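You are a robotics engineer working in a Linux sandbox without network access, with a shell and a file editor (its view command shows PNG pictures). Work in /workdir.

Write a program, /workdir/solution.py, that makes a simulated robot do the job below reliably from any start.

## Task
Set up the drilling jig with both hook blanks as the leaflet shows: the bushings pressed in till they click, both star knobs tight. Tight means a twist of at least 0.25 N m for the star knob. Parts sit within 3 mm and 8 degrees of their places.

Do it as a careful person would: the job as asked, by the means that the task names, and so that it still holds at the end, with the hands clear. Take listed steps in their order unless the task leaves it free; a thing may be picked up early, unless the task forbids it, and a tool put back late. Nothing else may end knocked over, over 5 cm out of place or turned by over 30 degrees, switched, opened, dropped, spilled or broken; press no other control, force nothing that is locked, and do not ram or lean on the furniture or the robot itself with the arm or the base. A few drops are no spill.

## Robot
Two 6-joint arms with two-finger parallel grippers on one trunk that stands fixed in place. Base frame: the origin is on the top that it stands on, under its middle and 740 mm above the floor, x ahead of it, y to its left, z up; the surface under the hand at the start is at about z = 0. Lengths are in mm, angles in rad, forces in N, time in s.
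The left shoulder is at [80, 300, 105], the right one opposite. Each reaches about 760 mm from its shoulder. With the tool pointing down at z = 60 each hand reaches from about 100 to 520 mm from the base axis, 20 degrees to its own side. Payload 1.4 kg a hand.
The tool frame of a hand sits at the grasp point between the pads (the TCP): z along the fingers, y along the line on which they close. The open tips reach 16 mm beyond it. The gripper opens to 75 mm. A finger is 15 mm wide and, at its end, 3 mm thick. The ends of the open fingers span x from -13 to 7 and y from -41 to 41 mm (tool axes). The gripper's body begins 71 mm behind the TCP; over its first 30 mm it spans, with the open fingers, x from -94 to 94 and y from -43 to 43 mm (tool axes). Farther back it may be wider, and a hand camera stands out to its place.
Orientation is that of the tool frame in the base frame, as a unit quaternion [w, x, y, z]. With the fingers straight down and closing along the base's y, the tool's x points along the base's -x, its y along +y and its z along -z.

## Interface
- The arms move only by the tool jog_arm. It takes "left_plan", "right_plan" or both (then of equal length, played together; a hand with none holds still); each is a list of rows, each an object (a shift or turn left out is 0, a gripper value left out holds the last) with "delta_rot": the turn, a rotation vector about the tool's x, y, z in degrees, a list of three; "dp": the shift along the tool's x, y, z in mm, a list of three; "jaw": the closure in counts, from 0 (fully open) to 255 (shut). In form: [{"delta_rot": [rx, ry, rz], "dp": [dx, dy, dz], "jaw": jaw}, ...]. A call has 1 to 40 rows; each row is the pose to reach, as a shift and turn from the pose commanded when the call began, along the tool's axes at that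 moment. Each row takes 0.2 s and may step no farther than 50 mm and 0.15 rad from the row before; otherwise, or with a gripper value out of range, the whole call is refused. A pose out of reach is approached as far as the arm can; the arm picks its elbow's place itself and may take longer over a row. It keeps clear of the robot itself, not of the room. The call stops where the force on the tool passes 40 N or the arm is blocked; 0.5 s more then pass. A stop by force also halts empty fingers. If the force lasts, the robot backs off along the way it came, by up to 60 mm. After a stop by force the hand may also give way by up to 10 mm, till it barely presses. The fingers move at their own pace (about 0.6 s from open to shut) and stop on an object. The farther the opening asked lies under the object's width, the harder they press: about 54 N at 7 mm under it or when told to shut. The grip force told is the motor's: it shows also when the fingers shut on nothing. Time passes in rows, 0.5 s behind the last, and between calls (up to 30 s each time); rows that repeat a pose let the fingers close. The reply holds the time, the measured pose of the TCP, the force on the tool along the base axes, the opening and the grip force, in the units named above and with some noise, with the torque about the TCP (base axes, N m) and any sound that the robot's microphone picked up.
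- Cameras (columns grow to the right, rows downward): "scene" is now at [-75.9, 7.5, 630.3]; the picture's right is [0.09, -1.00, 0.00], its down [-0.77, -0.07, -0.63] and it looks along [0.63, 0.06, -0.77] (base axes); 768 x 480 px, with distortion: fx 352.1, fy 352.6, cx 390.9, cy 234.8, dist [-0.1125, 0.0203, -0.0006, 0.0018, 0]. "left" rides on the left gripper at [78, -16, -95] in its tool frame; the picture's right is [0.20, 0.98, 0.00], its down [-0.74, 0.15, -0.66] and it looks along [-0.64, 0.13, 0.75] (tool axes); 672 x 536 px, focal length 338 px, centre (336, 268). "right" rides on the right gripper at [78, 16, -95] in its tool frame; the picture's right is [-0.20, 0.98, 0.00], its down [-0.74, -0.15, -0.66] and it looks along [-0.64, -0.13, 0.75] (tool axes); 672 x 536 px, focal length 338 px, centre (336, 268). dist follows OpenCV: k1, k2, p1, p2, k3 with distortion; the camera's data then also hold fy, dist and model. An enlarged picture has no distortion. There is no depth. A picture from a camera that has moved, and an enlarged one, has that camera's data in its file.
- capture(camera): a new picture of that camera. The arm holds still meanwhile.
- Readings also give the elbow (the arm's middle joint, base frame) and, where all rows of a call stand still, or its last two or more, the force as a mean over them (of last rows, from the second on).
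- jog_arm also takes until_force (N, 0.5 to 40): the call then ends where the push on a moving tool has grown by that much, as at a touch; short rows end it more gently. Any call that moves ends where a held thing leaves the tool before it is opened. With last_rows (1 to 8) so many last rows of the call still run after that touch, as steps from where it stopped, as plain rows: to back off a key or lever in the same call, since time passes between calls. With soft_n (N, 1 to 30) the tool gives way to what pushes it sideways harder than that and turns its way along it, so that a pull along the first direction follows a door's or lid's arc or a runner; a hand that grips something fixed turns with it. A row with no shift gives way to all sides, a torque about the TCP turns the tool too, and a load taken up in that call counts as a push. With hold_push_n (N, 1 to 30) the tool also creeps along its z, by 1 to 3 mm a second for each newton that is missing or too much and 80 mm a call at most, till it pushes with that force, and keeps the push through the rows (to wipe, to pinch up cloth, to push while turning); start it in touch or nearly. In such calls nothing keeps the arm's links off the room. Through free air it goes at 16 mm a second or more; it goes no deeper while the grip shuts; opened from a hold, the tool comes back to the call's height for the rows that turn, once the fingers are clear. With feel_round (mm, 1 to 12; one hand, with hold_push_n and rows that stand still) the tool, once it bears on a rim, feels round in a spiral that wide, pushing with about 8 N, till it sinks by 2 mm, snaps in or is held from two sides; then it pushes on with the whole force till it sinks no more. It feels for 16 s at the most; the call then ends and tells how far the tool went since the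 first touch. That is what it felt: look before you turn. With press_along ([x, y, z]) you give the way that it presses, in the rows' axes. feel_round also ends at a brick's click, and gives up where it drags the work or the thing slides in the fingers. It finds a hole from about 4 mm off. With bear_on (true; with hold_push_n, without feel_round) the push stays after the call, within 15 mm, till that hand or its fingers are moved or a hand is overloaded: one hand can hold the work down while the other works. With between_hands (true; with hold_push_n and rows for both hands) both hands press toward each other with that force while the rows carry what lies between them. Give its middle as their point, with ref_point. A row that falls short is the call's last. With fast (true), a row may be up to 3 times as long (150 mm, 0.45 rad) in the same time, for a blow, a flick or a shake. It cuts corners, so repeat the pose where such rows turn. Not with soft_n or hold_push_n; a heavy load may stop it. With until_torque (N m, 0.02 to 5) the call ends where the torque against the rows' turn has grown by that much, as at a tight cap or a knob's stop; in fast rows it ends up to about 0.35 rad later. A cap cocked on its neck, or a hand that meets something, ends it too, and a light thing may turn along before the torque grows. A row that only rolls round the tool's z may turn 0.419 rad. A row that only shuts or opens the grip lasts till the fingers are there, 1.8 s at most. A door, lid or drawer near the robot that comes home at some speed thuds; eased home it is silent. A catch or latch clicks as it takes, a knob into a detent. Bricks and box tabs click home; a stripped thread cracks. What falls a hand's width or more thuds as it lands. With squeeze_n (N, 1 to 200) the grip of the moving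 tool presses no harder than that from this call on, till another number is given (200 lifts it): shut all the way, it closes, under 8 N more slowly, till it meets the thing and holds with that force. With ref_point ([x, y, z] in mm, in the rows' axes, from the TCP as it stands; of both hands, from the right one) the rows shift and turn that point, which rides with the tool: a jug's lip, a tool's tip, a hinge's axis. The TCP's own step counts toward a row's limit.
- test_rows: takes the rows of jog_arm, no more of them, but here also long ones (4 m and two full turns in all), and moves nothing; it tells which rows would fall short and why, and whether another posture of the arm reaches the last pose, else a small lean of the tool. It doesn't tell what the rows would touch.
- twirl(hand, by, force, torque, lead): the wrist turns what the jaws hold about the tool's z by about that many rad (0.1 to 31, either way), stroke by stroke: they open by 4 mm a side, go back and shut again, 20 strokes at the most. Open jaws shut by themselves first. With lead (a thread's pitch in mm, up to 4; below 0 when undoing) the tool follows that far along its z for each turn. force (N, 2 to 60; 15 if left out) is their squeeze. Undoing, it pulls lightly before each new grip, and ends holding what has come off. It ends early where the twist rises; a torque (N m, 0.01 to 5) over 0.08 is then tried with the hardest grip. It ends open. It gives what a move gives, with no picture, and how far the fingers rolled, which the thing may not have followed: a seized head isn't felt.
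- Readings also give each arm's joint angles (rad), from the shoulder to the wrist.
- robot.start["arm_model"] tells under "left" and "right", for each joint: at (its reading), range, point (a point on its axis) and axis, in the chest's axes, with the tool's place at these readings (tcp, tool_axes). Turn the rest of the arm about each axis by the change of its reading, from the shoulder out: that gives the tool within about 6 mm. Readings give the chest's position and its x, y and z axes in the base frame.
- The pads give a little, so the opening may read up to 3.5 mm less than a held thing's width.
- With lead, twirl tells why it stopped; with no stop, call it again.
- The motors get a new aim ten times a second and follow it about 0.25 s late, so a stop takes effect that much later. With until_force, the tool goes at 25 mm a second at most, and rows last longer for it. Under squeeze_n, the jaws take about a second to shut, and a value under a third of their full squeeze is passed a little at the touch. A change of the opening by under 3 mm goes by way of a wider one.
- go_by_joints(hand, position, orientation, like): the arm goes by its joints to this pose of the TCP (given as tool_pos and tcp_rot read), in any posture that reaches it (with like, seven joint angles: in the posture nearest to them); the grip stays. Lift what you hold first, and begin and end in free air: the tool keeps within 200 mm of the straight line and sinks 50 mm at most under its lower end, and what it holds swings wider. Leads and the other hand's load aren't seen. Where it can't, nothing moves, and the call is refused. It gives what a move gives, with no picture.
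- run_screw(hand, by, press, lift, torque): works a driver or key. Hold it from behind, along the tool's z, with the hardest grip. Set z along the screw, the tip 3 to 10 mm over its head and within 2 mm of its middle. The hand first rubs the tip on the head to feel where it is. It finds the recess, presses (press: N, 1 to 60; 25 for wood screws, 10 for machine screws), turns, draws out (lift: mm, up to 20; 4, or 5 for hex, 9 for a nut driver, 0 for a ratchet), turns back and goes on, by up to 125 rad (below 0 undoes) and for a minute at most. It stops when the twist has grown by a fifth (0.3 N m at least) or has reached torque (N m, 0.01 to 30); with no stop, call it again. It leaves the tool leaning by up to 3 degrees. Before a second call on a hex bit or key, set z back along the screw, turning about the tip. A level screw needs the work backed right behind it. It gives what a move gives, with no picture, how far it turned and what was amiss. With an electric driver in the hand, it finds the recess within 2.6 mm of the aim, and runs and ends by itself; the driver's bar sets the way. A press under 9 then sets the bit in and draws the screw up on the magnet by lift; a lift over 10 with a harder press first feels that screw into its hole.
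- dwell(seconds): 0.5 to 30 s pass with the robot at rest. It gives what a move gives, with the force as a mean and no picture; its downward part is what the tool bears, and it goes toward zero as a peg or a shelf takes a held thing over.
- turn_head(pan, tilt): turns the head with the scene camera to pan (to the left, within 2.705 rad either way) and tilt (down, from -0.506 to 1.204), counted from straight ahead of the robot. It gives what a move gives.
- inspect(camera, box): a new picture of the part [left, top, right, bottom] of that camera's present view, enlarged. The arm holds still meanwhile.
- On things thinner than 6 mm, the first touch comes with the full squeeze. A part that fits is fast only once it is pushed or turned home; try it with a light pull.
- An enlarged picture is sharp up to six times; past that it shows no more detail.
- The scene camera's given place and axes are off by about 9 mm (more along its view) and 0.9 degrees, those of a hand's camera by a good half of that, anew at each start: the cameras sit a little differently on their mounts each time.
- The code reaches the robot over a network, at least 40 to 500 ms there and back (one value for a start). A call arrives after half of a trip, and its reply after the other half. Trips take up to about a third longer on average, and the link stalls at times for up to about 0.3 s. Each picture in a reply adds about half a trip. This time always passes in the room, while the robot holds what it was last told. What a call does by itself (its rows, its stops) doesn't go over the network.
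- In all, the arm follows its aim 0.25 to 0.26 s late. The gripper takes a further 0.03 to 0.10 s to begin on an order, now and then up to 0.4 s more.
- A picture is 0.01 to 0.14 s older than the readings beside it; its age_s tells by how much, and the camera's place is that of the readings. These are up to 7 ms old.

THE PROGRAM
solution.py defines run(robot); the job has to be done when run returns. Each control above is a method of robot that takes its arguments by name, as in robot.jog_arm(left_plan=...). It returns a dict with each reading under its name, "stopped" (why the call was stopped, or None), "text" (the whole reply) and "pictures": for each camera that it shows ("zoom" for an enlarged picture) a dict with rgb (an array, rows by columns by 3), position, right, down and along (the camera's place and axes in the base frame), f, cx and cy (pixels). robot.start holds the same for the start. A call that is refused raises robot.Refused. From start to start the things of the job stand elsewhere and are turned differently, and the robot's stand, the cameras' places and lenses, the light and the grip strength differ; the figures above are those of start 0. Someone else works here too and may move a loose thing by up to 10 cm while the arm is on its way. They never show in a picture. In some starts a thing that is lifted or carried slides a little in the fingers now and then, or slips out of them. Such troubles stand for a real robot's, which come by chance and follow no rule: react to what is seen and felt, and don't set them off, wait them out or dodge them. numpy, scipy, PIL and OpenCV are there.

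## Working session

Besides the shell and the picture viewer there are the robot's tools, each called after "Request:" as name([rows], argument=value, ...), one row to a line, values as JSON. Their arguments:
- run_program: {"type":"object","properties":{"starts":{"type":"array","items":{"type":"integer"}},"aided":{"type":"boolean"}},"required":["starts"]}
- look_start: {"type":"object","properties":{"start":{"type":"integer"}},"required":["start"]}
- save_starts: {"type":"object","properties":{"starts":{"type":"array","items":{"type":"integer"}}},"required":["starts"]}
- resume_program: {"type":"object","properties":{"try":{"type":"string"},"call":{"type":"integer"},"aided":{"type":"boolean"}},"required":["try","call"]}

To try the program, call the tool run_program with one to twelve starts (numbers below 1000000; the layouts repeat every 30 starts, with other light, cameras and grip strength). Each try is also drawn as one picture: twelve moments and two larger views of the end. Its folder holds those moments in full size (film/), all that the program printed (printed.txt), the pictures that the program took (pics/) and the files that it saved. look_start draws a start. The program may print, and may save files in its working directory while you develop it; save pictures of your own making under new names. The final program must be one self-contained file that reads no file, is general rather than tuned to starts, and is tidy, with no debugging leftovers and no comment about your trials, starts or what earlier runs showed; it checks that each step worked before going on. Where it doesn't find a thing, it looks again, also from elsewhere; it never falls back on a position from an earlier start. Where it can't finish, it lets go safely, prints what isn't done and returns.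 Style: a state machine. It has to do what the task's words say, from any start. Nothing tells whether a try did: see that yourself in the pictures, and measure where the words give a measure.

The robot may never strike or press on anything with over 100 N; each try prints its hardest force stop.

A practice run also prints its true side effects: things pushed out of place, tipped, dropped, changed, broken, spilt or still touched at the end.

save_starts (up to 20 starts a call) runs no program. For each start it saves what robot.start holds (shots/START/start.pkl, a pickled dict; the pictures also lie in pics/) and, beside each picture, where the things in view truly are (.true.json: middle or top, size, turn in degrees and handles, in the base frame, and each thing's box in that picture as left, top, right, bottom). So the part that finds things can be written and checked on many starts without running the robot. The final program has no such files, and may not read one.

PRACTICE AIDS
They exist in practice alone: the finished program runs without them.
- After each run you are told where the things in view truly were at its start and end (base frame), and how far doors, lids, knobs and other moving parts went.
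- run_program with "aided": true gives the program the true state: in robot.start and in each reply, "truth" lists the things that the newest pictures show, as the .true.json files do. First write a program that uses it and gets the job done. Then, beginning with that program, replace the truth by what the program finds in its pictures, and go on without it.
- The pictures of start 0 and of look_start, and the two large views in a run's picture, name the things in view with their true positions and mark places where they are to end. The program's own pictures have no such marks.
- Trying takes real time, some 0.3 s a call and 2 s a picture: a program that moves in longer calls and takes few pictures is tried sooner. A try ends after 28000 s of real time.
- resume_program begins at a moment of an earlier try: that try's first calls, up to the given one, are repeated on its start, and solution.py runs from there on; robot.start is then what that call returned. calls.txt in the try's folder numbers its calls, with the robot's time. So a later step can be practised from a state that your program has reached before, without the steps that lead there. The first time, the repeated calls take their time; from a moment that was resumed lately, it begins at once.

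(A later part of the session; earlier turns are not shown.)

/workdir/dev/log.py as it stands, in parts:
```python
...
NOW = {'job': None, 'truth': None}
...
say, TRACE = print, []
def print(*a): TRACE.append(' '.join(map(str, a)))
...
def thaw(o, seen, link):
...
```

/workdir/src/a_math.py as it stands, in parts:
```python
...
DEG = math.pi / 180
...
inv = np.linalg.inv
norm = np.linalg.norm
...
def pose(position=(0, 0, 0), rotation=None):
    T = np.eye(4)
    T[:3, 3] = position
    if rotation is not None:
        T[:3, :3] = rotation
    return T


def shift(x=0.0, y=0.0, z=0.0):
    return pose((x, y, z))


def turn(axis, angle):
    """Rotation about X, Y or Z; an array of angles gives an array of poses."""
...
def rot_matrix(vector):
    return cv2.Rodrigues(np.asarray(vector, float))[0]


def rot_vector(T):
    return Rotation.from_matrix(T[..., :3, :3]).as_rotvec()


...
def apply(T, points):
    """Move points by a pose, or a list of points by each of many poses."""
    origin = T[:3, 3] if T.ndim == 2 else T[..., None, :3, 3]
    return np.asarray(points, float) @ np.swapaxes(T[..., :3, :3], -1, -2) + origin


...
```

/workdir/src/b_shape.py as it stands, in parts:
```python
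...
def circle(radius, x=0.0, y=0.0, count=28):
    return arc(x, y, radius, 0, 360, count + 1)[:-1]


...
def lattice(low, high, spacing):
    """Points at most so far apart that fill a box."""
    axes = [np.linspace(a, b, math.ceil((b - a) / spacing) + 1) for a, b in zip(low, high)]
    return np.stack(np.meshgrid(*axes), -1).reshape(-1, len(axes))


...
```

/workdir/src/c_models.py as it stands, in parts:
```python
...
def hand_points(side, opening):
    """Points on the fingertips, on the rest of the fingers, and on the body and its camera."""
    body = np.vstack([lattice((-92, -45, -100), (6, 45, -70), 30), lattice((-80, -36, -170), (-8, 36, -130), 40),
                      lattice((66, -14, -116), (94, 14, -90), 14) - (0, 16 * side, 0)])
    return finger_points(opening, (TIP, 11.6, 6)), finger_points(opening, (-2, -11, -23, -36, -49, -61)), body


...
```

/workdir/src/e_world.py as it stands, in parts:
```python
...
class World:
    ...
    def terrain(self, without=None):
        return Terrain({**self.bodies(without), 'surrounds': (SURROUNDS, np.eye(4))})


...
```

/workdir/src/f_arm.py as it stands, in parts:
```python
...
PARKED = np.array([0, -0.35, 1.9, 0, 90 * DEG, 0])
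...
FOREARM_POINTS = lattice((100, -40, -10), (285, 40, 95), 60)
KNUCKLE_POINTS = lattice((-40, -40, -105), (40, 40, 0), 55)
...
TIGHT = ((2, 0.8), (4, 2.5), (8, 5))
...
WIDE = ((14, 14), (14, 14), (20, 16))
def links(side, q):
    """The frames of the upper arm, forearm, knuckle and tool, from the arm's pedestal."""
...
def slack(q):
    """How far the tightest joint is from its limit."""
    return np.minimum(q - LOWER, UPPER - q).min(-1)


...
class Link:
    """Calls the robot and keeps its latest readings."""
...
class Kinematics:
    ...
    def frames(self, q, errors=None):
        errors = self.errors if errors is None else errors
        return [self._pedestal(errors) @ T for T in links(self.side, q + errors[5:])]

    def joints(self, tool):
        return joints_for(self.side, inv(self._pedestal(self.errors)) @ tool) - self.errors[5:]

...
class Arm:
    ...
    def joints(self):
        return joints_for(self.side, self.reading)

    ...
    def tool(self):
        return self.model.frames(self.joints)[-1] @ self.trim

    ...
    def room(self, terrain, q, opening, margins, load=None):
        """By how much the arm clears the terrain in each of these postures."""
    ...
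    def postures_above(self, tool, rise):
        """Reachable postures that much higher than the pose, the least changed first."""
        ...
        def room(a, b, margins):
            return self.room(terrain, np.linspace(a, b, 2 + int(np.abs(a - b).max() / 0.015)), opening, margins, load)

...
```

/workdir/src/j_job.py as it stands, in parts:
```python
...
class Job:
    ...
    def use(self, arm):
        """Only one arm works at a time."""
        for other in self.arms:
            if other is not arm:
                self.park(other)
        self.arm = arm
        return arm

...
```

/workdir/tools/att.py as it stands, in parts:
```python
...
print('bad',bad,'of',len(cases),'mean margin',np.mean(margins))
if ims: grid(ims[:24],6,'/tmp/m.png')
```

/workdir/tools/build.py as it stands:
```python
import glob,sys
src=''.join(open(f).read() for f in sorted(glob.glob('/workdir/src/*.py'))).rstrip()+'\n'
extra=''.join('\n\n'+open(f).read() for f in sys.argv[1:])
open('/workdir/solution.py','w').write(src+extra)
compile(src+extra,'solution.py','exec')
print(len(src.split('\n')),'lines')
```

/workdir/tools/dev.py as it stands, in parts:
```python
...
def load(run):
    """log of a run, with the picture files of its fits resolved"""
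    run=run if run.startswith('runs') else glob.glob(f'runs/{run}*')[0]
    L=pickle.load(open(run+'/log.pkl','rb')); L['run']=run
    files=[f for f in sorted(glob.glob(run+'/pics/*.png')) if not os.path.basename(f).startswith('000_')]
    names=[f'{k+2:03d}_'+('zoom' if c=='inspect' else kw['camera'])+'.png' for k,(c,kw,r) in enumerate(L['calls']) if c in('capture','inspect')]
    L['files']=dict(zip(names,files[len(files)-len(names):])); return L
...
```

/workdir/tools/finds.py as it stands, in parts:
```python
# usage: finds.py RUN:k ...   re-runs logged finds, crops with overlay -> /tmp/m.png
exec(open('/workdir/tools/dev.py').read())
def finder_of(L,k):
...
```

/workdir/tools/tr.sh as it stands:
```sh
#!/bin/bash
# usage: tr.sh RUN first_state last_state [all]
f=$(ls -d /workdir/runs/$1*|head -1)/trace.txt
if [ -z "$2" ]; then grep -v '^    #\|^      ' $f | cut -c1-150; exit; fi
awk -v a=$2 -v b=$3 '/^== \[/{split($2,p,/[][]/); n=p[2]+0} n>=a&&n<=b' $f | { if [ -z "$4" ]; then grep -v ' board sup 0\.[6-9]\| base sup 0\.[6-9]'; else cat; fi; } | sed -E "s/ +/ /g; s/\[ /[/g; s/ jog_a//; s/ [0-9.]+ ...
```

```bash
cd /workdir; bash tools/tr.sh 016_start16 42 52 | cut -c1-200; echo; bash tools/tr.sh 016_start9 44 62 | cut -c1-200
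```

```text
== [42] call 173 t322 SET_DOWN left bushing 
 fit336 176 drill bushing 1 sup 0.65 n81 [0.27 0.09 -0.37] [-0.09 0.45 -1. ]
 #176 t324.3 r n2 {until_force: 8} tool [-77.43 258.29 34.88] F [-1.3, -1.4, 0.4] Tz -0.02 w 10.6 56.3 
 #177 t325.4 r n1 tool [-77.75 258.5 34.97] F [-0.8, 0.2, 0.6] Tz -0.01 w 25.6 0.1 
 #178 t326.7 r n3 tool [-76.94 260.75 52.05] F [0.3, -0.3, -2.3] Tz 0.0 w 25.6 0.0 
 #179 t327.7 r n1 tool [-76.77 260.23 72.25] F [0.4, -0.3, -2.4] Tz -0.05 w 25.6 0.1 
== [43] call 179 t328 CHOOSE left bushing 
== [44] call 179 t328 APPROACH left bushing left lean -37 cost 23.2 final False
 #180 t338.6 r n17 tool [89.37 -246.23 417.41] F [-0.2, 0.5, -2.0] Tz -0.03 w 74.7 0.1 
 #181 t343.5 l n20 tool [-61.79 283.56 86.68] F [-3.1, -1.1, -1.2] Tz 0.0 w 31.0 0.0 
 find25 183 drill bushing 0.4s | 0.87 [-73.5 265.5 23.1] t132 y-122
 find26 184 drill bushing 0.8s | 0.74 [-73.8 265.6 19.7] t64 y58
== [45] call 183 t344 APPROACH left bushing left lean 33 cost 6.5 final True
 #184 t351.0 l n22 tool [-66.83 280.87 90.46] F [1.8, 0.3, -0.7] Tz 0.01 w 31.0 0.1 
 #185 t351.9 l n1 tool [-65.46 275. 93.36] F [0.9, -0.4, 0.8] Tz 0.0 w 31.0 0.2 
 find27 187 drill bushing 0.6s | 0.89 [-74. 264.7 19.3] t70 y75
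 find28 188 drill bushing 0.7s | 0.73 [-74. 264.9 19.3] t70 y74
== [46] call 187 t352 APPROACH left bushing left lean -33 cost 17.1 final False
 #188 t359.6 l n22 tool [-76.93 273.78 94.62] F [-3.3, -1.3, -0.3] Tz 0.01 w 31.0 0.0 
 #189 t360.7 l n2 tool [-66.46 274.88 89.34] F [-0.8, -0.4, 0.6] Tz 0.03 w 31.0 0.0 
 find29 191 drill bushing 0.5s | 0.92 [-73.8 265.7 19.5] t66 y52
 find30 192 drill bushing 0.8s | 0.70 [-73.9 265.8 19.6] t65 y70
== [47] call 191 t361 APPROACH left bushing left lean 34 cost 7.9 final True
 #192 t368.2 l n22 tool [-65.85 282.59 89.22] F [2.2, 1.2, -0.8] Tz -0.03 w 31.0 0.1 
 #193 t369.2 l n1 tool [-64.08 275.72 91.65] F [2.2, -0.2, 0.8] Tz 0.0 w 31.0 0.0 
 find31 195 drill bushing 0.7s | 0.78 [-74.2 264.7 19.2] t70 y77
 find32 196 drill bushing 0.7s | 0.68 [-74.3 264.8 19.1] t71 y83
== [48] call 195 t369 APPROACH left bushing left lean -33 cost 17.1 final False
 #196 t376.9 l n22 tool [-67.55 272.3 90.19] F [-0.9, 0.3, 1.2] Tz -0.01 w 31.0 0.0 
 find33 198 drill bushing 0.5s | 0.87 [-73.8 265.7 19.7] t66 y52
 find34 199 drill bushing 0.7s | 0.67 [-73.7 265.4 19.9] t63 y73
== [49] call 198 t377 APPROACH left bushing left lean 33 cost 6.6 final True
 #199 t384.4 l n22 tool [-67.38 280.61 90.71] F [-0.9, 0.9, -1.7] Tz -0.04 w 31.0 0.0 
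 #200 t385.4 l n1 tool [-65.35 275.19 93.22] F [-0.9, 0.4, -0.1] Tz 0.0 w 31.0 0.0 
 find35 202 drill bushing 0.7s | 0.75 [-72.4 265.3 19.5] t67 y89
 find36 203 drill bushing 0.7s | 0.71 [-74.2 265. 19.3] t70 y57
== [50] call 202 t385 GRASP left bushing left lean 40 cost 7.5 final True
 #203 t389.0 l n2 tool [-64.54 275.21 54.53] F [-3.8, -1.1, -0.5] Tz -0.02 w 31.0 0.1 
 fit415 205 drill bushing 1 sup 0.75 n114 [0.96 3.44 1.15] [0.56 -0.84 0.52]
 #205 t390.4 l n1 tool [-58.55 277.52 56.92] F [-1.0, -0.9, 0.0] Tz 0.04 w 31.0 0.0 
 #206 t392.1 l n4 {until_force: 14} tool [-63.16 278.93 34.21] F [1.3, -0.1, -0.3] Tz -0.01 w 31.0 0.0 
 #207 t393.0 l n1 tool [-64.34 279.84 32.72] F [1.6, 0.2, 0.1] Tz 0.01 w 31.0 0.1 
 #208 t394.2 l n1 tool [-64.34 279.65 32.72] F [0.8, -0.6, 0.2] Tz 0.02 w 16.5 55.8 
 #209 t395.3 l n2 tool [-59.11 277.28 53.93] F [-0.5, -0.1, -1.2] Tz -0.01 w 16.5 56.3 
 fit416 211 drill bushing 1 sup 0.95 n75 [0.62 0.24 -0.42] [-0.31 -0.2 0.24]
== [51] call 210 t395 CARRY left bushing 
 #211 t399.8 l n16 tool [1.78 -46.86 96.84] F [0.7, -1.0, 1.0] Tz -0.01 w 16.5 56.2 
 #212 t400.7 l n1 tool [3.08 -48.04 89.39] F [1.2, -3.0, 0.5] Tz 0.01 w 16.3 55.7 
== [52] call 212 t401 INSERT left bushing 
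 #213 t405.3 l n19 tool [3.69 -47.43 88.37] F [-0.8, 1.6, -1.1] Tz -0.02 w 16.3 55.9 
 fit418 215 base sup 1.00 n256 [0.07 0.71 -0.01] [0. 0. -0.02]
 fit419 215 guide bar 0 sup 0.98 n310 [-0.01 1.3 0.01] [-0. -0. 0.14]
 fit420 216 drill bushing 1 sup 0.74 n74 [-0.25 0.02 0.33] [-0.04 -0.15 0.62]
 #216 t411.0 l n19 {hp1.5} tool [4.84 -45.47 75.95] F [-1.5, -2.3, 3.9] Tz 0.01 w 16.3 56.0 heard: snap
 fit422 218 drill bushing 1 sup 0.62 n78 [0.19 -0.13 -0.25] [-0.22 -0.5 -0.04]
 misfit [0.6 3.5]
 #218 t414.9 l n13 {hp4} tool [4.66 -45.5 74.97] F [-1.2, -0.8, 6.7] Tz -0.02 w 16.3 56.0 
 misfit [2.3 1.4]
 fit424 220 drill bushing 1 sup 0.61 n77 [0.13 -0.08 -0.24] [-0.14 -0.61 -0.02]
 misfit [0.7 3.6]
 #220 t418.2 l n10 {hp26.0} tool [5.61 -44.65 69.05] F [-15.4, -0.5, 24.4] Tz 0.1 w 16.3 56.3 
 #221 t419.4 l n1 tool [10.43 -48.43 69.77] F [-11.4, -1.5, 21.3] Tz 0.21 w 31.4 0.1 
 #222 t420.7 l n3 tool [12.71 -48.69 73.57] F [-3.0, 2.8, 6.3] Tz 0.07 w 31.4 0.0 
 #223 t421.6 l n1 tool [10. -46.67 82.26] F [-1.7, 4.7, -1.0] Tz 0.01 w 31.4 0.0 

== [44] call 176 t335 CHOOSE guide bar 
== [45] call 176 t335 APPROACH left bushing left lean -15 cost 5.5 final True
 #177 t339.0 r n16 tool [115.51 -297.8 377.58] F [0.8, 0.7, 0.8] Tz -0.03 w 75.0 0.0 
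 #178 t344.6 l n25 tool [153.33 1.93 83.6 ] F [-4.1, 3.9, -2.0] Tz 0.04 w 30.4 0.0 
 find68 180 drill bushing 0.6s | 0.72 [155.4 0.7 11.9] t150 y177
 find69 181 drill bushing 0.9s | 0.45 [155.1 0.2 11.2] t159 y177
== [46] call 180 t345 APPROACH left bushing left lean -30 cost 50.7 final False
 #181 t359.2 l n22 tool [108.59 13.69 65.83] F [-3.8, 1.4, -1.4] Tz 0.01 w 25.4 0.1 
 #182 t362.2 l n12 tool [149.04 7.15 87.21] F [0.1, -1.1, 1.7] Tz 0.02 w 25.4 0.0 
 fit956 184 board sup 0.59 n542 [0.81 1.38 0.13] [-0.64 0.37 0.3 ]
 find70 184 drill bushing 1.0s | 0.55 [158.8 0.6 10. ] t40 y-168 | 0.24 [25. -22.7 61.9] t119 y-180
 find71 185 drill bushing 0.7s | 0.50 [156.4 0.5 9.8] t11 y-9
== [47] call 184 t362 APPROACH left bushing right lean -7 cost 4.0 final True
 #185 t368.9 l n18 tool [118.67 298.29 373.19] F [2.3, 0.0, 2.2] Tz -0.01 w 75.0 0.1 
 #186 t374.1 r n22 tool [158.41 2.36 89.47] F [0.8, 0.6, 0.5] Tz -0.07 w 31.3 0.0 
 find72 188 drill bushing 1.2s | 0.45 [155.7 2. 11.5] t157 y178 | 0.23 [28.3 -36.7 56.9] t168 y179
 find73 189 drill bushing 0.9s | 0.63 [156.3 1.8 12. ] t149 y154
== [48] call 188 t374 APPROACH left bushing right lean -22 cost 51.5 final False
 #189 t382.0 r n22 tool [116.73 -6.41 58.11] F [3.0, 1.1, 0.3] Tz 0.03 w 25.3 0.0 
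 #190 t384.1 r n8 tool [147.62 -3.48 83.58] F [3.8, 1.9, 0.6] Tz 0.04 w 25.3 0.0 
 fit994 192 board sup 0.57 n346 [2.54 -0.16 2.04] [0.23 -0.16 0.06]
 find74 192 drill bushing 1.0s | 0.76 [157.7 0.3 9. ] t180 y179
 find75 193 drill bushing 0.7s | 0.81 [156.7 0.6 10.1] t24 y111
== [49] call 192 t384 APPROACH left bushing right lean -8 cost 3.7 final True
 #193 t391.7 r n23 tool [134.04 -29.41 67.52] F [-3.4, -3.4, -0.3] Tz -0.03 w 31.3 0.1 
 #194 t393.9 r n8 tool [150.77 0.01 87.73] F [-4.8, -4.0, -1.5] Tz 0.0 w 31.3 0.0 
 find76 196 drill bushing 1.2s | 0.44 [156.1 1.9 11. ] t164 y177
 find77 197 drill bushing 0.9s | 0.60 [156.2 1.2 12.1] t149 y-173
== [50] call 196 t394 APPROACH left bushing right lean -24 cost 51.8 final False
 #197 t401.6 r n22 tool [115.13 -8.58 53.25] F [0.5, 1.1, -0.8] Tz 0.01 w 25.3 0.0 
 #198 t404.2 r n9 tool [146.97 -5.24 82.86] F [-0.4, 0.0, 0.2] Tz 0.01 w 25.3 0.0 
 fit1032 200 board sup 0.51 n346 [1.76 0.26 0.81] [0.22 -0.02 -0.06]
 find78 200 drill bushing 1.0s | 0.73 [155.2 1.1 8.9] t0 y4
 find79 201 drill bushing 0.7s | 0.83 [156.9 0.6 10.1] t26 y179
== [51] call 200 t404 APPROACH left bushing right lean -7 cost 3.6 final True
 #201 t411.6 r n23 tool [135.94 -23.8 70.02] F [-5.1, -3.0, -1.6] Tz -0.01 w 31.3 0.1 
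 #202 t413.6 r n7 tool [149.62 -0.72 87.61] F [-1.1, -2.1, -0.4] Tz -0.04 w 31.3 0.1 
 find80 204 drill bushing 1.1s | 0.82 [155.5 1.2 11.4] t157 y150 | 0.16 [29.2 -38.4 58.2] t180 y180
 find81 205 drill bushing 0.9s | 0.51 [155.5 1.9 9.1] t58 y-15
== [52] call 204 t414 GRASP left bushing right lean -3 cost 22.8 final False
 #205 t417.4 r n3 tool [151.64 -10.15 46.5 ] F [5.0, 5.4, 0.7] Tz -0.04 w 31.3 0.1 
 fit1070 207 drill bushing 1 sup 0.38 n124 [1.65 -2.03 1.76] [1.47 1.69 -0.26]
== [53] call 206 t417 APPROACH left bushing right lean -3 cost 22.8 final False
 #207 t419.4 r n5 tool [156.78 -2.07 88.13] F [-5.6, -4.1, -1.8] Tz 0.06 w 31.3 0.0 
 find82 209 drill bushing 1.0s | 0.69 [155.3 1.2 11.4] t158 y151
 find83 210 drill bushing 0.9s | 0.48 [155.2 1.1 11.3] t159 y-173
== [54] call 209 t419 APPROACH left bushing left lean -16 cost 53.7 final False
 #210 t427.1 r n22 tool [117.67 -298.51 374.11] F [1.7, 0.9, 1.9] Tz -0.01 w 75.0 0.1 
 #211 t431.3 l n18 tool [152.15 10.74 86.78] F [-4.7, 1.8, -0.6] Tz 0.0 w 24.8 0.1 
 fit1090 213 board sup 0.59 n439 [0.76 -0.49 0.04] [-0.52 0.72 0.11]
 find84 213 drill bushing 1.3s | 0.25 [155.2 1.2 12.1] t146 y-178 | 0.17 [28.7 4. 52.7] t71 y72 | 0.15 [28. 30.4 52.9] t110 y90
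approach: the drill bushing is not where it was seen
== [55] call 212 t431 RECOVER left bushing 
 #213 t433.7 l n1 tool [151.4 10.95 86.15] F [-2.4, 1.6, -0.6] Tz -0.02 w 36.8 0.1 
 #214 t435.2 l n4 tool [141.93 11.03 107.77] F [0.8, -0.8, -1.4] Tz -0.03 w 36.8 0.1 
== [56] call 214 t435 SURVEY left bushing 
 #215 t439.4 l n18 tool [115.73 297.25 379.34] F [2.5, -0.6, 2.8] Tz -0.04 w 74.8 0.0 
 find85 217 drill bushing 0.3s | 0.53 [156.7 2.3 11.4] t158 y-180
 find86 218 drill bushing 0.8s | 0.80 [-120.2 -136.8 20. ] t0 y5 | 0.56 [156.6 2.4 11.4] t158 y-179
 find87 219 drill bushing 0.7s | 0.88 [-120.3 -136.8 20. ] t0 y3 | 0.58 [156.8 2.3 11.4] t159 y-179
 find88 217 star knob
 find89 218 star knob
 find90 219 star knob 5.0s | 0.89 [-130.6 -376.2 18.6] t91 y0 | 0.82 [92.9 -386.2 12.6] t0 y31
== [57] call 218 t439 CHOOSE left bushing 
== [58] call 218 t439 APPROACH left bushing right lean -23 cost 54.2 final False
 #219 t463.3 r n19 tool [153.52 -1.96 90.21] F [2.7, -0.1, 0.6] Tz 0.04 w 25.3 0.0 
 find91 221 drill bushing 0.5s | 0.74 [155.6 -1.8 12.3] t139 y-92
 find92 222 drill bushing 0.7s | 0.67 [156.7 1.5 8.9] t0 y-5
== [59] call 221 t463 APPROACH left bushing right lean -23 cost 7.4 final True
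 #222 t470.2 r n22 tool [123.31 -30.7 54.14] F [-2.3, -2.9, 0.2] Tz -0.02 w 31.3 0.1 
 #223 t472.8 r n10 tool [150.67 3.48 82.4 ] F [-0.6, -1.5, -0.7] Tz -0.02 w 31.3 0.0 
 find93 225 drill bushing 1.1s | 0.52 [155. 1.3 10.5] t168 y178 | 0.20 [29.1 -39.3 60.6] t180 y-180
 find94 226 drill bushing 0.8s | 0.20 [155.1 1.7 9. ] t180 y-179
approach: the drill bushing is not where it was seen
== [60] call 225 t473 RECOVER left bushing 
 #226 t476.2 r n1 tool [149.94 2.65 82.57] F [-2.7, -3.2, -1.4] Tz 0.04 w 43.3 0.2 
 #227 t477.5 r n4 tool [148.29 0.91 105.7 ] F [-1.0, -2.1, -1.3] Tz 0.02 w 43.3 0.0 
== [61] call 227 t478 SURVEY left bushing 
 #228 t483.0 r n24 tool [115.3 -299.67 379.5 ] F [1.1, -0.6, 2.7] Tz -0.07 w 75.0 0.0 
 find95 230 drill bushing 0.3s | 0.57 [156.4 2.3 11.4] t158 y178
 find96 231 drill bushing 0.7s | 0.79 [-120.2 -136.8 20.1] t0 y5 | 0.54 [156.6 2.4 11.4] t158 y179
 find97 232 drill bushing 0.6s | 0.89 [-120.3 -136.7 20. ] t0 y2 | 0.56 [156.8 2.4 11.4] t159 y-179
 find98 230 star knob
 find99 231 star knob 3.3s | 0.15 [-57.8 -58.3 33.9] t57 y63
 find100 232 star knob 4.6s | 0.87 [-130.6 -376.2 18.6] t91 y-0 | 0.87 [92.9 -386.2 12.6] t0 y31
== [62] call 231 t483 CHOOSE left bushing 
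```

```bash
cd /workdir; cat > tools/state.py <<'E'
# exec it; job=at('016_start0',33) -> the Job as it stood at that state (no robot)
import glob,sys,json,os
exec(''.join(open(f).read() for f in sorted(glob.glob('/workdir/src/*.py'))+['/workdir/dev/log.py']))
class NoRobot:
    Refused=RuntimeError
    start={}
def at(run,k):
    L=pickle.load(open(glob.glob(f'/workdir/runs/{run}*')[0]+'/log.pkl','rb'))
    n,name,frozen,readings=L['states'][k]
    fresh=Job(NoRobot()); link=fresh.link; link.readings=dict(readings); job=thaw(frozen,{},link)
    for a,b in [(job,fresh),(job.sight,fresh.sight),(job.world,fresh.world),*zip(job.arms,fresh.arms),*zip(job.world.seats,fresh.world.seats)]:
        for k,v in b.__dict__.items(): a.__dict__.setdefault(k,v)
    NOW['job']=job
    return job
E
cat > /tmp/t.py <<'E'
exec(open('/workdir/tools/state.py').read())
job=at('016_start0',33); arm=job.arms[1]; ter=job.world.terrain()
say(arm.joints, slack(arm.joints), arm.tool[:3,3], arm.model.site[:3,3])
for n,t in job.world.things.items(): say(n,t.pose[:3,3])
q=arm.joints[None]
say('tight',arm.room(ter,q,75,TIGHT),'wide',arm.room(ter,q,75,WIDE))
for h in (20,50,100,150,200):
    P=arm.postures_above(arm.tool,h); say(h,len(P),arm.room(ter,P[:6],75,WIDE) if len(P) else '', [round(float(arm.room(ter,np.linspace(p,PARKED,60),75,WIDE).min())) for p in P[:6]])
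Q=np.linspace(arm.postures_above(arm.tool,150)[0],PARKED,20)
_,e,k,t=arm.model.frames(Q)
say(t[:,:3,3]); say([ter.room(apply(T,p),20,16) for T,p in ((t,hand_points(-1,75)[2]),(e,FOREARM_POINTS),(k,KNUCKLE_POINTS))])
E
OMP_NUM_THREADS=1 python /tmp/t.py
```

```text
[-2.45 -0.58  2.27  1.29  1.87  0.83] 0.1315303872295921 [-352.54 -416.91  109.09] [-268.65 -345.36  105.  ]
table [0. 0. 0.]
board [0. 0. 0.]
fittings [0. 0. 0.]
base [14.38  0.96  0.02]
post [-324.16  -44.49    0.  ]
left pedestal [-259.68  254.58  105.  ]
right pedestal [-268.65 -345.36  105.  ]
leaflet [174.25 -45.18  -0.02]
nest plate 0 [17.71  0.13 33.04]
hook blank 1 [16.71 46.   38.52]
guide bar 0 [   4.82 -181.65   17.14]
drill bushing 0 [  10.19 -326.26   20.11]
drill bushing 1 [107.63 -38.71  19.89]
star knob 0 [118.21 -97.77  23.6 ]
tight [87.32] wide [-31.69]
20 17 [-11.69 -19.01  88.64 -63.03 -37.94  94.12] [-570, -557, -589, -558, -542, -581]
50 13 [ 18.31  10.99  -7.94 124.12 -14.96 127.82] [-548, -535, -521, -556, -510, -546]
100 6 [ 35.04  26.15 159.93  98.12  82.38  43.74] [-481, -470, -502, -495, -484, -471]
150 5 [ 76.15 148.12  70.75 132.38 111.36] [-441, -461, -428, -453, -442]
200 3 [120.75 182.38 161.36] [-400, -417, -410]
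[[-352.54 -416.91  259.09]
 [-354.18 -444.28  264.64]
 [-350.34 -472.75  270.33]
 [-340.78 -501.34  276.16]
 [-325.49 -529.02  282.12]
 [-304.58 -554.74  288.2 ]
 [-278.37 -577.5   294.39]
 [-247.34 -596.36  300.68]
 [-212.13 -610.44  307.04]
 [-173.53 -618.98  313.45]
 [-132.44 -621.37  319.89]
 [ -89.89 -617.13  326.34]
 [ -46.97 -605.95  332.77]
 [  -4.82 -587.71  339.14]
 [  35.39 -562.49  345.44]
 [  72.5  -530.55  351.62]
 [ 105.41 -492.33  357.68]
 [ 133.07 -448.48  363.57]
 [ 154.55 -399.78  369.28]
 [ 169.06 -347.21  374.77]]
[array([ 110.41,  113.42,  136.9 ,  171.34,  197.86,  198.41, -157.72, -310.69, -317.24, -330.82, -345.72, -340.02, -334.32, -305.69, -200.19,  260.36,  261.2 ,  262.22,  253.34,  253.43]), array([169.11, 169.75, 170.83, 171.75, 172.52, 153.34, 154.98, 156.49, 157.87, 159.11, 160.22, 161.19, 162.01, 162.69, 163.21, 163.56, 163.75, 163.76, 163.5 , 162.94]), array([175.6 , 177.4 , 179.17, 215.7 , 215.58, 215.36, 244.07, 241.6 , 238.97, 355.76, 357.19, 358.52, 359.72, 360.78, 361.68, 362.39, 362.89, 361.43, 333.99, 333.55])]
```

```bash
cd /workdir; cat > dev/selfmap.py <<'E'
import pickle
def run(robot):
    link=Link(robot); arm=Arm(link,'left',1); rng=np.random.default_rng(int(abs(robot.start['left_tool_pos'][0])*10)); out=[]
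    def rows(q0,q1,n):
        S=inv(arm.reading)@links(1,np.linspace(q0,q1,n+1)[1:])[-1]
        return [{'dp':T[:3,3].tolist(),'delta_rot':(rot_vector(T)/DEG).tolist()} for T in S]
    while len(out)<450:
        b=rng.uniform(-140,110)*DEG; r=rng.uniform(60,230); z=rng.uniform(5,200)
        T=shift(60,300)@turn(Z,b)@shift(r,0,z)@pose((0,0,0),rot_matrix(rng.normal(size=3)*(.3,.3,0)))@turn(Z,rng.uniform(-2.1,2.1))@turn(Y,180*DEG)
        q=arm.model.joints(T)
        if slack(q)<.04: continue
        far=arm.model.joints(shift(60,300)@turn(Z,b)@shift(300,0,150)@turn(Y,180*DEG)); far[5]=q[5]
        try: text=robot.test_rows(left_plan=rows(arm.joints,far,3)+rows(far,q,2))['text']
        except robot.Refused as e: text='REFUSED '+str(e)
        out.append((q,text))
        if len(out)<3: print(text[:300])
    pickle.dump(out,open('map.pkl','wb'))
E
python tools/build.py dev/selfmap.py
```

```text
1989 lines
```

Request:
run_program(starts=[0,8])

```text
start 0: the program ran to its end; ended at 91 s after 450 calls; force stops 0; side effects: none; picture: runs/017_start0/film.png
truly, at the start (base frame, mm): red nest plate middle [308.0, 248.0, 23.0], turned 0.0 degrees; guide bar middle [308.0, -132.0, 24.0], turned 0.0 degrees; hook blank middle [148.0, 134.0, 16.0], turned -14.0 degrees; hook blank middle [379.0, 426.0, 10.0], turned -16.0 degrees; drill bushing middle [318.0, -278.0, 20.0], turned 8.0 degrees; star knob middle [158.0, -303.0, 13.0], turned 145.0 degrees; drill bushing middle [415.0, 9.0, 20.0], turned -135.0 degrees; star knob middle [426.0, -50.0, 24.0], turned -115.0 degrees; jig base middle [323.0, 48.0, 41.0], turned -90.0 degrees; jig build board middle [308.0, 48.0, 11.0], turned -90.0 degrees; drilling jig leaflet middle [577.0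, 6.0, 133.0], turned -88.0 degrees
truly, at the end (base frame, mm): red nest plate middle [308.0, 248.0, 23.0], turned 0.0 degrees; guide bar middle [308.0, -132.0, 24.0], turned 0.0 degrees; hook blank middle [148.0, 134.0, 16.0], turned -14.0 degrees; hook blank middle [379.0, 426.0, 10.0], turned -16.0 degrees; drill bushing middle [318.0, -278.0, 20.0], turned 8.0 degrees; star knob middle [158.0, -303.0, 13.0], turned 145.0 degrees; drill bushing middle [415.0, 9.0, 20.0], turned -135.0 degrees; star knob middle [426.0, -50.0, 24.0], turned -115.0 degrees; jig base middle [323.0, 48.0, 41.0], turned -90.0 degrees; jig build board middle [308.0, 48.0, 11.0], turned -90.0 degrees; drilling jig leaflet middle [577.0, 6.0, 133.0], turned -88.0 degrees
left hand would fall short: row 5 (row 5: the arm would meet the robot's body; short by 28.0 mm and 0.035 rad; no clear posture reaches the last pose from here)
left hand would fall short: row 5 (row 5: the arm would meet the robot's body; short by 64.0 mm and 0.105 rad; no clear posture reaches the last pose from here; it does with the tool turned by [0.122, 0.471, 0.192] rad about the base axes)

start 8: the program ran to its end; ended at 56 s after 450 calls; force stops 0; side effects: none; picture: runs/017_start8/film.png
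truly, at the start (base frame, mm): red nest plate middle [358.0, 248.0, 23.0], turned 0.0 degrees; guide bar middle [358.0, -132.0, 24.0], turned 0.0 degrees; hook blank middle [234.0, 337.0, 21.0], turned -18.0 degrees; hook blank middle [342.0, 359.0, 21.0], turned -129.0 degrees; drill bushing middle [259.0, -257.0, 20.0], turned 53.0 degrees; star knob middle [325.0, -287.0, 24.0], turned -103.0 degrees; drill bushing middle [200.0, -232.0, 9.0], turned 67.0 degrees; star knob middle [212.0, -45.0, 13.0], turned 136.0 degrees; jig base middle [373.0, 48.0, 41.0], turned -90.0 degrees; jig build board middle [358.0, 48.0, 11.0], turned -90.0 degrees; drilling jig leaflet middle [624.0, 65.0, 133.0], turned -91.0 degrees
truly, at the end (base frame, mm): red nest plate middle [358.0, 248.0, 23.0], turned 0.0 degrees; guide bar middle [358.0, -132.0, 24.0], turned 0.0 degrees; hook blank middle [234.0, 337.0, 21.0], turned -18.0 degrees; hook blank middle [342.0, 359.0, 21.0], turned -129.0 degrees; drill bushing middle [259.0, -257.0, 20.0], turned 53.0 degrees; star knob middle [325.0, -287.0, 24.0], turned -103.0 degrees; drill bushing middle [200.0, -232.0, 9.0], turned 67.0 degrees; star knob middle [212.0, -45.0, 13.0], turned 136.0 degrees; jig base middle [373.0, 48.0, 41.0], turned -90.0 degrees; jig build board middle [358.0, 48.0, 11.0], turned -90.0 degrees; drilling jig leaflet middle [624.0, 65.0, 133.0], turned -91.0 degrees
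left hand would fall short: row 5 (row 5: the arm would meet the robot's body; short by 57.0 mm and 0.227 rad; no clear posture reaches the last pose from here)
every row is in reach
```

```bash
cd /workdir; cat > /tmp/t.py <<'E'
exec(open('/workdir/tools/dev.py').read())
import re
D=sum([pickle.load(open(f'runs/017_start{s}/map.pkl','rb')) for s in (0,8)],[])
print(Counter(re.sub(r'[-\d.]+','#',t.split('\n')[0])[:110] for q,t in D).most_common(12))
Q=np.array([q for q,t in D]); bad=np.array(["row 5: the arm would meet" in t for q,t in D]); ok=np.array(['every row' in t for q,t in D])
T=links(1,Q)
pts=np.vstack(hand_points(1,75))
def feat(P,top):
    r=norm(P[...,:2],axis=-1); dz=np.maximum(P[...,2]-top,0); return np.hypot(r,dz).min(-1)
for top in (-60,-30,0,30,60,90):
  for name,pp in (('all',pts),('tips',hand_points(1,75)[0]),('fing',np.vstack(hand_points(1,75)[:2])),('body',hand_points(1,75)[2]),('axis',lattice((0,0,-100),(0,0,0),10)),('axis2',lattice((-44,0,-166),(-44,0,-20),10))):
    f=feat(apply(T[-1],pp),top)
    th=np.arange(20,160); err=[(np.sum(bad&(f>t))+np.sum(ok&(f<t))) for t in th]; print(top,name,th[np.argmin(err)],min(err),'max bad',np.sort(f[bad])[-3:].round(),bad.sum(),ok.sum())
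E
OMP_NUM_THREADS=1 python /tmp/t.py
```

```text
[('every row is in reach', 477), ("left hand would fall short: row # (row #: the arm would meet the robot's body; short by # mm and # rad; no cle", 204), ("left hand would fall short: row #, #, # (row #: the arm would meet the robot's body; short by # mm and # rad; ", 160), ("left hand would fall short: row #, # (row #: the arm would meet the robot's body; short by # mm and # rad; ano", 19), ("left hand would fall short: row #, # (row #: the arm would meet the robot's body; short by # mm and # rad; no ", 14), ('left hand would fall short: row #, #, # (row #: joint # at its end (# is at the shoulder); short by # mm and #', 12), ("left hand would fall short: row #, #, #, # (row #: the arm would meet the robot's body; short by # mm and # ra", 6), ('left hand would fall short: row # (row #: joint # at its end (# is at the shoulder); short by # mm and # rad; ', 3), ('left hand would fall short: row #, # (row #: joint # at its end (# is at the shoulder); short by # mm and # ra', 3), ("left hand would fall short: row # (row #: the arm would meet the robot's body; short by # mm and # rad; anothe", 2)]
-60 all 85 65 max bad [173. 179. 180.] 206 477
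-60 tips 87 100 max bad [193. 195. 203.] 206 477
-60 fing 85 85 max bad [180. 181. 195.] 206 477
-60 body 119 82 max bad [185. 186. 217.] 206 477
-60 axis 122 87 max bad [211. 214. 223.] 206 477
-60 axis2 152 93 max bad [245. 247. 265.] 206 477
-30 all 73 58 max bad [172. 172. 173.] 206 477
-30 tips 84 107 max bad [191. 195. 203.] 206 477
-30 fing 73 93 max bad [173. 180. 195.] 206 477
-30 body 103 79 max bad [172. 176. 210.] 206 477
-30 axis 117 90 max bad [211. 214. 223.] 206 477
-30 axis2 143 95 max bad [245. 247. 265.] 206 477
0 all 63 56 max bad [163. 171. 172.] 206 477
0 tips 82 109 max bad [191. 195. 203.] 206 477
0 fing 65 101 max bad [173. 180. 195.] 206 477
0 body 80 71 max bad [163. 171. 208.] 206 477
0 axis 117 90 max bad [211. 214. 223.] 206 477
0 axis2 132 105 max bad [245. 247. 265.] 206 477
30 all 62 67 max bad [159. 170. 172.] 206 477
30 tips 82 112 max bad [191. 195. 203.] 206 477
30 fing 65 109 max bad [173. 180. 195.] 206 477
30 body 66 82 max bad [159. 170. 208.] 206 477
30 axis 117 94 max bad [211. 214. 223.] 206 477
30 axis2 133 110 max bad [245. 247. 265.] 206 477
60 all 53 86 max bad [159. 170. 172.] 206 477
60 tips 82 112 max bad [191. 195. 203.] 206 477
60 fing 65 118 max bad [173. 180. 195.] 206 477
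60 body 56 104 max bad [159. 170. 208.] 206 477
60 axis 117 103 max bad [211. 214. 223.] 206 477
60 axis2 129 112 max bad [245. 247. 265.] 206 477
90 all 45 102 max bad [159. 170. 172.] 206 477
90 tips 82 112 max bad [191. 195. 203.] 206 477
90 fing 65 121 max bad [173. 180. 195.] 206 477
90 body 57 119 max bad [159. 170. 208.] 206 477
90 axis 117 106 max bad [211. 214. 223.] 206 477
90 axis2 126 118 max bad [245. 247. 265.] 206 477
```

```bash
cd /workdir; cat > /tmp/t.py <<'E'
exec(open('/workdir/tools/dev.py').read())
import re
D=sum([pickle.load(open(f'runs/017_start{s}/map.pkl','rb')) for s in (0,8)],[])
Q=np.array([q for q,t in D]); bad=np.array(["row 5: the arm would meet" in t for q,t in D]); ok=np.array(['every row' in t for q,t in D])
T=links(1,Q); W=shift(60,300,105)@T[-1]
pts=np.vstack(hand_points(1,75)); P=apply(T[-1],pts); PW=apply(W,pts)
ped=np.hypot(norm(P[...,:2],axis=-1),np.maximum(P[...,2]+20,0)).min(-1)
post=norm(PW[...,:2],axis=-1).min(-1)
bear=np.arctan2(T[-1][:,1,3],T[-1][:,0,3])/DEG
import matplotlib; matplotlib.use('Agg'); import matplotlib.pyplot as plt
f,a=plt.subplots(1,3,figsize=(15,5))
for m,c in((ok,'g'),(bad,'r')):
    a[0].plot(ped[m],post[m],c+'.'); a[1].plot(W[m,0,3],W[m,1,3],c+'.'); mm=m&(post>130); a[2].plot(ped[mm],W[mm,2,3],c+'.')
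plt.savefig('/tmp/m.png',dpi=75)
E
OMP_NUM_THREADS=1 python /tmp/t.py 2>&1 | tail -3
```

```text
    import matplotlib; matplotlib.use('Agg'); import matplotlib.pyplot as plt
    ^^^^^^^^^^^^^^^^^
ModuleNotFoundError: No module named 'matplotlib'
```

```bash
cd /workdir; python - <<'E'
s=open('/tmp/t.py').read().split('import matplotlib')[0]
s+='''
im=np.full((500,1500,3),255,np.uint8)
def dot(k,x,y,c): cv2.circle(im,(int(k*500+x),int(499-y)),3,c,-1)
for k in range(3):
    for g in range(0,500,100): cv2.line(im,(k*500+g,0),(k*500+g,499),(220,220,220) if g else (0,0,0)); cv2.line(im,(k*500,499-g),(k*500+499,499-g),(220,220,220))
for m,c in((ok,(0,160,0)),(bad,(0,0,255))):
    for i in np.flatnonzero(m):
        dot(0,ped[i]*2,post[i],c); dot(1,W[i,0,3]+200,W[i,1,3]-50,c)
        if post[i]>130: dot(2,ped[i]*2,W[i,2,3]*2,c)
cv2.imwrite('/tmp/m.png',im)
'''
open('/tmp/t.py','w').write(s)
E
OMP_NUM_THREADS=1 python /tmp/t.py
```

```text
(no output)
```

View /tmp/m.png

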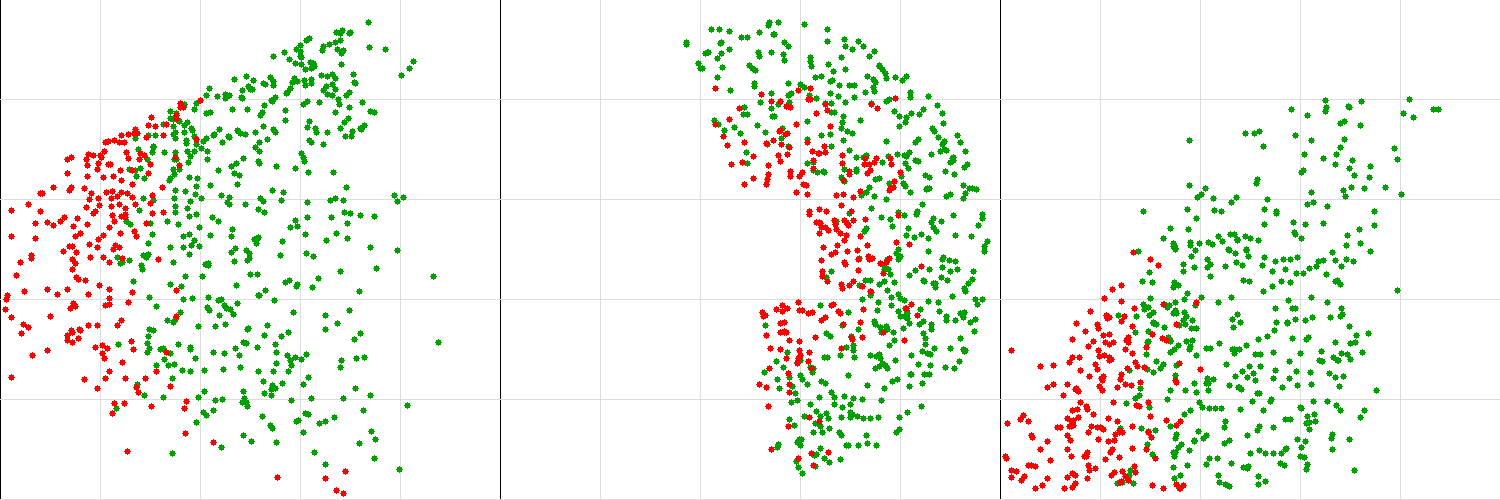

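```bash
cd /workdir; cat > /tmp/t.py <<'E'
exec(open('/workdir/tools/dev.py').read())
from scipy.optimize import minimize
D=sum([pickle.load(open(f'runs/017_start{s}/map.pkl','rb')) for s in (0,8)],[])
Q=np.array([q for q,t in D]); bad=np.array(["row 5: the arm would meet" in t for q,t in D]); ok=np.array(['every row' in t for q,t in D])
T=links(1,Q); W=shift(60,300,105)@T[-1]
pts=np.vstack(hand_points(1,75)); PW=apply(W,pts); post=norm(PW[...,:2],axis=-1).min(-1)
m=(bad|ok)&(post>115); Tm=T[-1][m]; y=np.where(bad[m],-1,1)
def marg(p,K):
    S=p[1:].reshape(K,4); P=apply(Tm,S[:,:3])
    d=np.hypot(norm(P[...,:2],axis=-1),np.maximum(P[...,2]-p[0],0))-S[:,3]
    return d
def loss(p,K):
    d=marg(p,K); s=-3*np.log(np.exp(-d/3).sum(1)); return np.logaddexp(0,-y*s/2.5).sum()+1e-4*np.sum((p-p0)**2)
rng=np.random.default_rng(0)
for K in (2,3,4,6):
    best=None
    for r in range(6):
        p0=np.r_[0,np.column_stack([rng.uniform(-80,80,K),rng.uniform(-40,40,K),rng.uniform(-170,0,K),np.full(K,90)]).ravel()]
        o=minimize(loss,p0,args=(K,),method='L-BFGS-B')
        if best is None or o.fun<best.fun: best=o
    d=marg(best.x,K).min(1); print(K,round(best.fun,1),'errors',np.sum(d*y<0),'of',len(y),'worst bad',np.sort(d[y<0])[-4:],'top',best.x[0].round());print(best.x[1:].reshape(K,4).round())
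m=(bad|ok)&(post<=130)
i=np.flatnonzero(m&bad); P=apply(T[-1],pts); ped=np.hypot(norm(P[...,:2],axis=-1),np.maximum(P[...,2]+20,0)).min(-1)
for k in i[ped[i]>85]: j=norm(PW[k,:,:2],axis=-1).argmin(); print(W[k,:3,3].round(),post[k].round(),PW[k,j].round())
E
OMP_NUM_THREADS=1 timeout 500 python /tmp/t.py
```

```text
2 158.1 errors 43 of 612 worst bad [14.28 16.79 26.41 27.74] top -30.0
[[ 91. -17. -86.  84.]
 [-34.  -1. -56. 145.]]
3 144.7 errors 39 of 612 worst bad [14.63 16.66 27.17 27.75] top -31.0
[[ -35.   -0.  -56.  145.]
 [  92.   -6. -117.   91.]
 [ 110.  -25.  -48.   55.]]
4 131.2 errors 42 of 612 worst bad [12.93 15.28 17.15 30.59] top -23.0
[[  44.  116.  -30.   32.]
 [ 100.  -22.  -44.   55.]
 [ -41.   -2.  -58.  142.]
 [  94.  -11. -109.   84.]]
6 119.0 errors 41 of 612 worst bad [14.13 14.25 18.21 19.89] top -23.0
[[   8.   52.  -36.   82.]
 [  54.  -90.  -23.   38.]
 [  95.  -12. -108.   83.]
 [ -79.   87.  -51.   60.]
 [ -44.   -7.  -58.  136.]
 [ 101.  -22.  -43.   54.]]
[128.  97.   7.] 98.0 [77. 60. 77.]
[ 66. 162.  20.] 56.0 [37. 43. 39.]
[110. 132.  32.] 22.0 [ 15.  16. 150.]
[ 60. 164.  52.] 65.0 [ 1. 65. 99.]
[112.  96.   6.] 27.0 [17. 21. 84.]
[72. 99. 16.] 8.0 [ 8.  0. 57.]
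[ 90. 156.  43.] 112.0 [ 87.  71. 133.]
[114.  84.  20.] 20.0 [20.  5. 39.]
[ 89. 175.  49.] 90.0 [ 55.  71. 131.]
[99. 90. 25.] 5.0 [ 4.  3. 89.]
```

```bash
cd /workdir; cat > /tmp/t.py <<'E'
exec(open('/workdir/tools/dev.py').read())
D=sum([pickle.load(open(f'runs/017_start{s}/map.pkl','rb')) for s in (0,8)],[])
Q=np.array([q for q,t in D]); bad=np.array(["row 5: the arm would meet" in t for q,t in D]); ok=np.array(['every row' in t for q,t in D])
W=shift(60,300,105)@links(1,Q)[-1]
P=apply(W,[(-35,0,-56),(91,-17,-86)]); R=np.array([145,84])
def dist(x,y,top): return (np.hypot(norm(P[...,:2]-(x,y),axis=-1),np.maximum(P[...,2]-top,0))-R).min(-1)
ped=dist(60,300,75)
for m in (0,5,10,15,20): print(m,'missed',np.sum(bad&(ped>m)),'lost',np.sum(ok&(ped<m)))
for x in (-20,0,20):
  for top in (20,75,200):
    d=dist(x,0,top); print(x,top,[(m,int(np.sum(bad&(ped>15)&(d>m))),int(np.sum(ok&(ped>15)&(d<m)))) for m in (-30,-15,0,15)])
E
OMP_NUM_THREADS=1 timeout 500 python /tmp/t.py; python tools/finds.py 016_start9:69 016_start9:71 016_start9:73 016_start9:75 016_start9:79 016_start9:81 016_start9:83 016_start9:92 016_start9:94
```

```text
0 missed 32 lost 24
5 missed 25 lost 35
10 missed 18 lost 52
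15 missed 12 lost 74
20 missed 10 lost 93
-20 20 [(-30, 11, 0), (-15, 8, 0), (0, 7, 0), (15, 6, 1)]
-20 75 [(-30, 10, 0), (-15, 8, 0), (0, 7, 1), (15, 5, 6)]
-20 200 [(-30, 10, 0), (-15, 8, 3), (0, 7, 8), (15, 5, 17)]
0 20 [(-30, 8, 0), (-15, 7, 0), (0, 6, 1), (15, 6, 2)]
0 75 [(-30, 8, 0), (-15, 7, 1), (0, 6, 5), (15, 4, 13)]
0 200 [(-30, 8, 3), (-15, 7, 8), (0, 5, 15), (15, 4, 24)]
20 20 [(-30, 8, 0), (-15, 7, 0), (0, 6, 2), (15, 5, 7)]
20 75 [(-30, 7, 1), (-15, 6, 3), (0, 5, 11), (15, 3, 20)]
20 200 [(-30, 7, 7), (-15, 6, 15), (0, 4, 24), (15, 3, 37)]
016_start9:69 0.8s [(np.float64(0.45), array([155.1,   0.2,  11.2]), 159)]
016_start9:71 0.7s [(np.float64(0.5), array([156.4,   0.5,   9.8]), 11)]
016_start9:73 1.1s [(np.float64(0.63), array([156.3,   1.8,  12. ]), 149)]
016_start9:75 0.6s [(np.float64(0.81), array([156.7,   0.6,  10.1]), 24)]
016_start9:79 0.7s [(np.float64(0.83), array([156.9,   0.6,  10.1]), 26)]
016_start9:81 0.8s [(np.float64(0.51), array([155.5,   1.9,   9.1]), 58)]
016_start9:83 0.7s [(np.float64(0.48), array([155.2,   1.1,  11.3]), 159)]
016_start9:92 0.6s [(np.float64(0.67), array([156.7,   1.5,   8.9]), 0)]
016_start9:94 0.7s [(np.float64(0.2), array([155.1,   1.7,   9. ]), 180)]
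```

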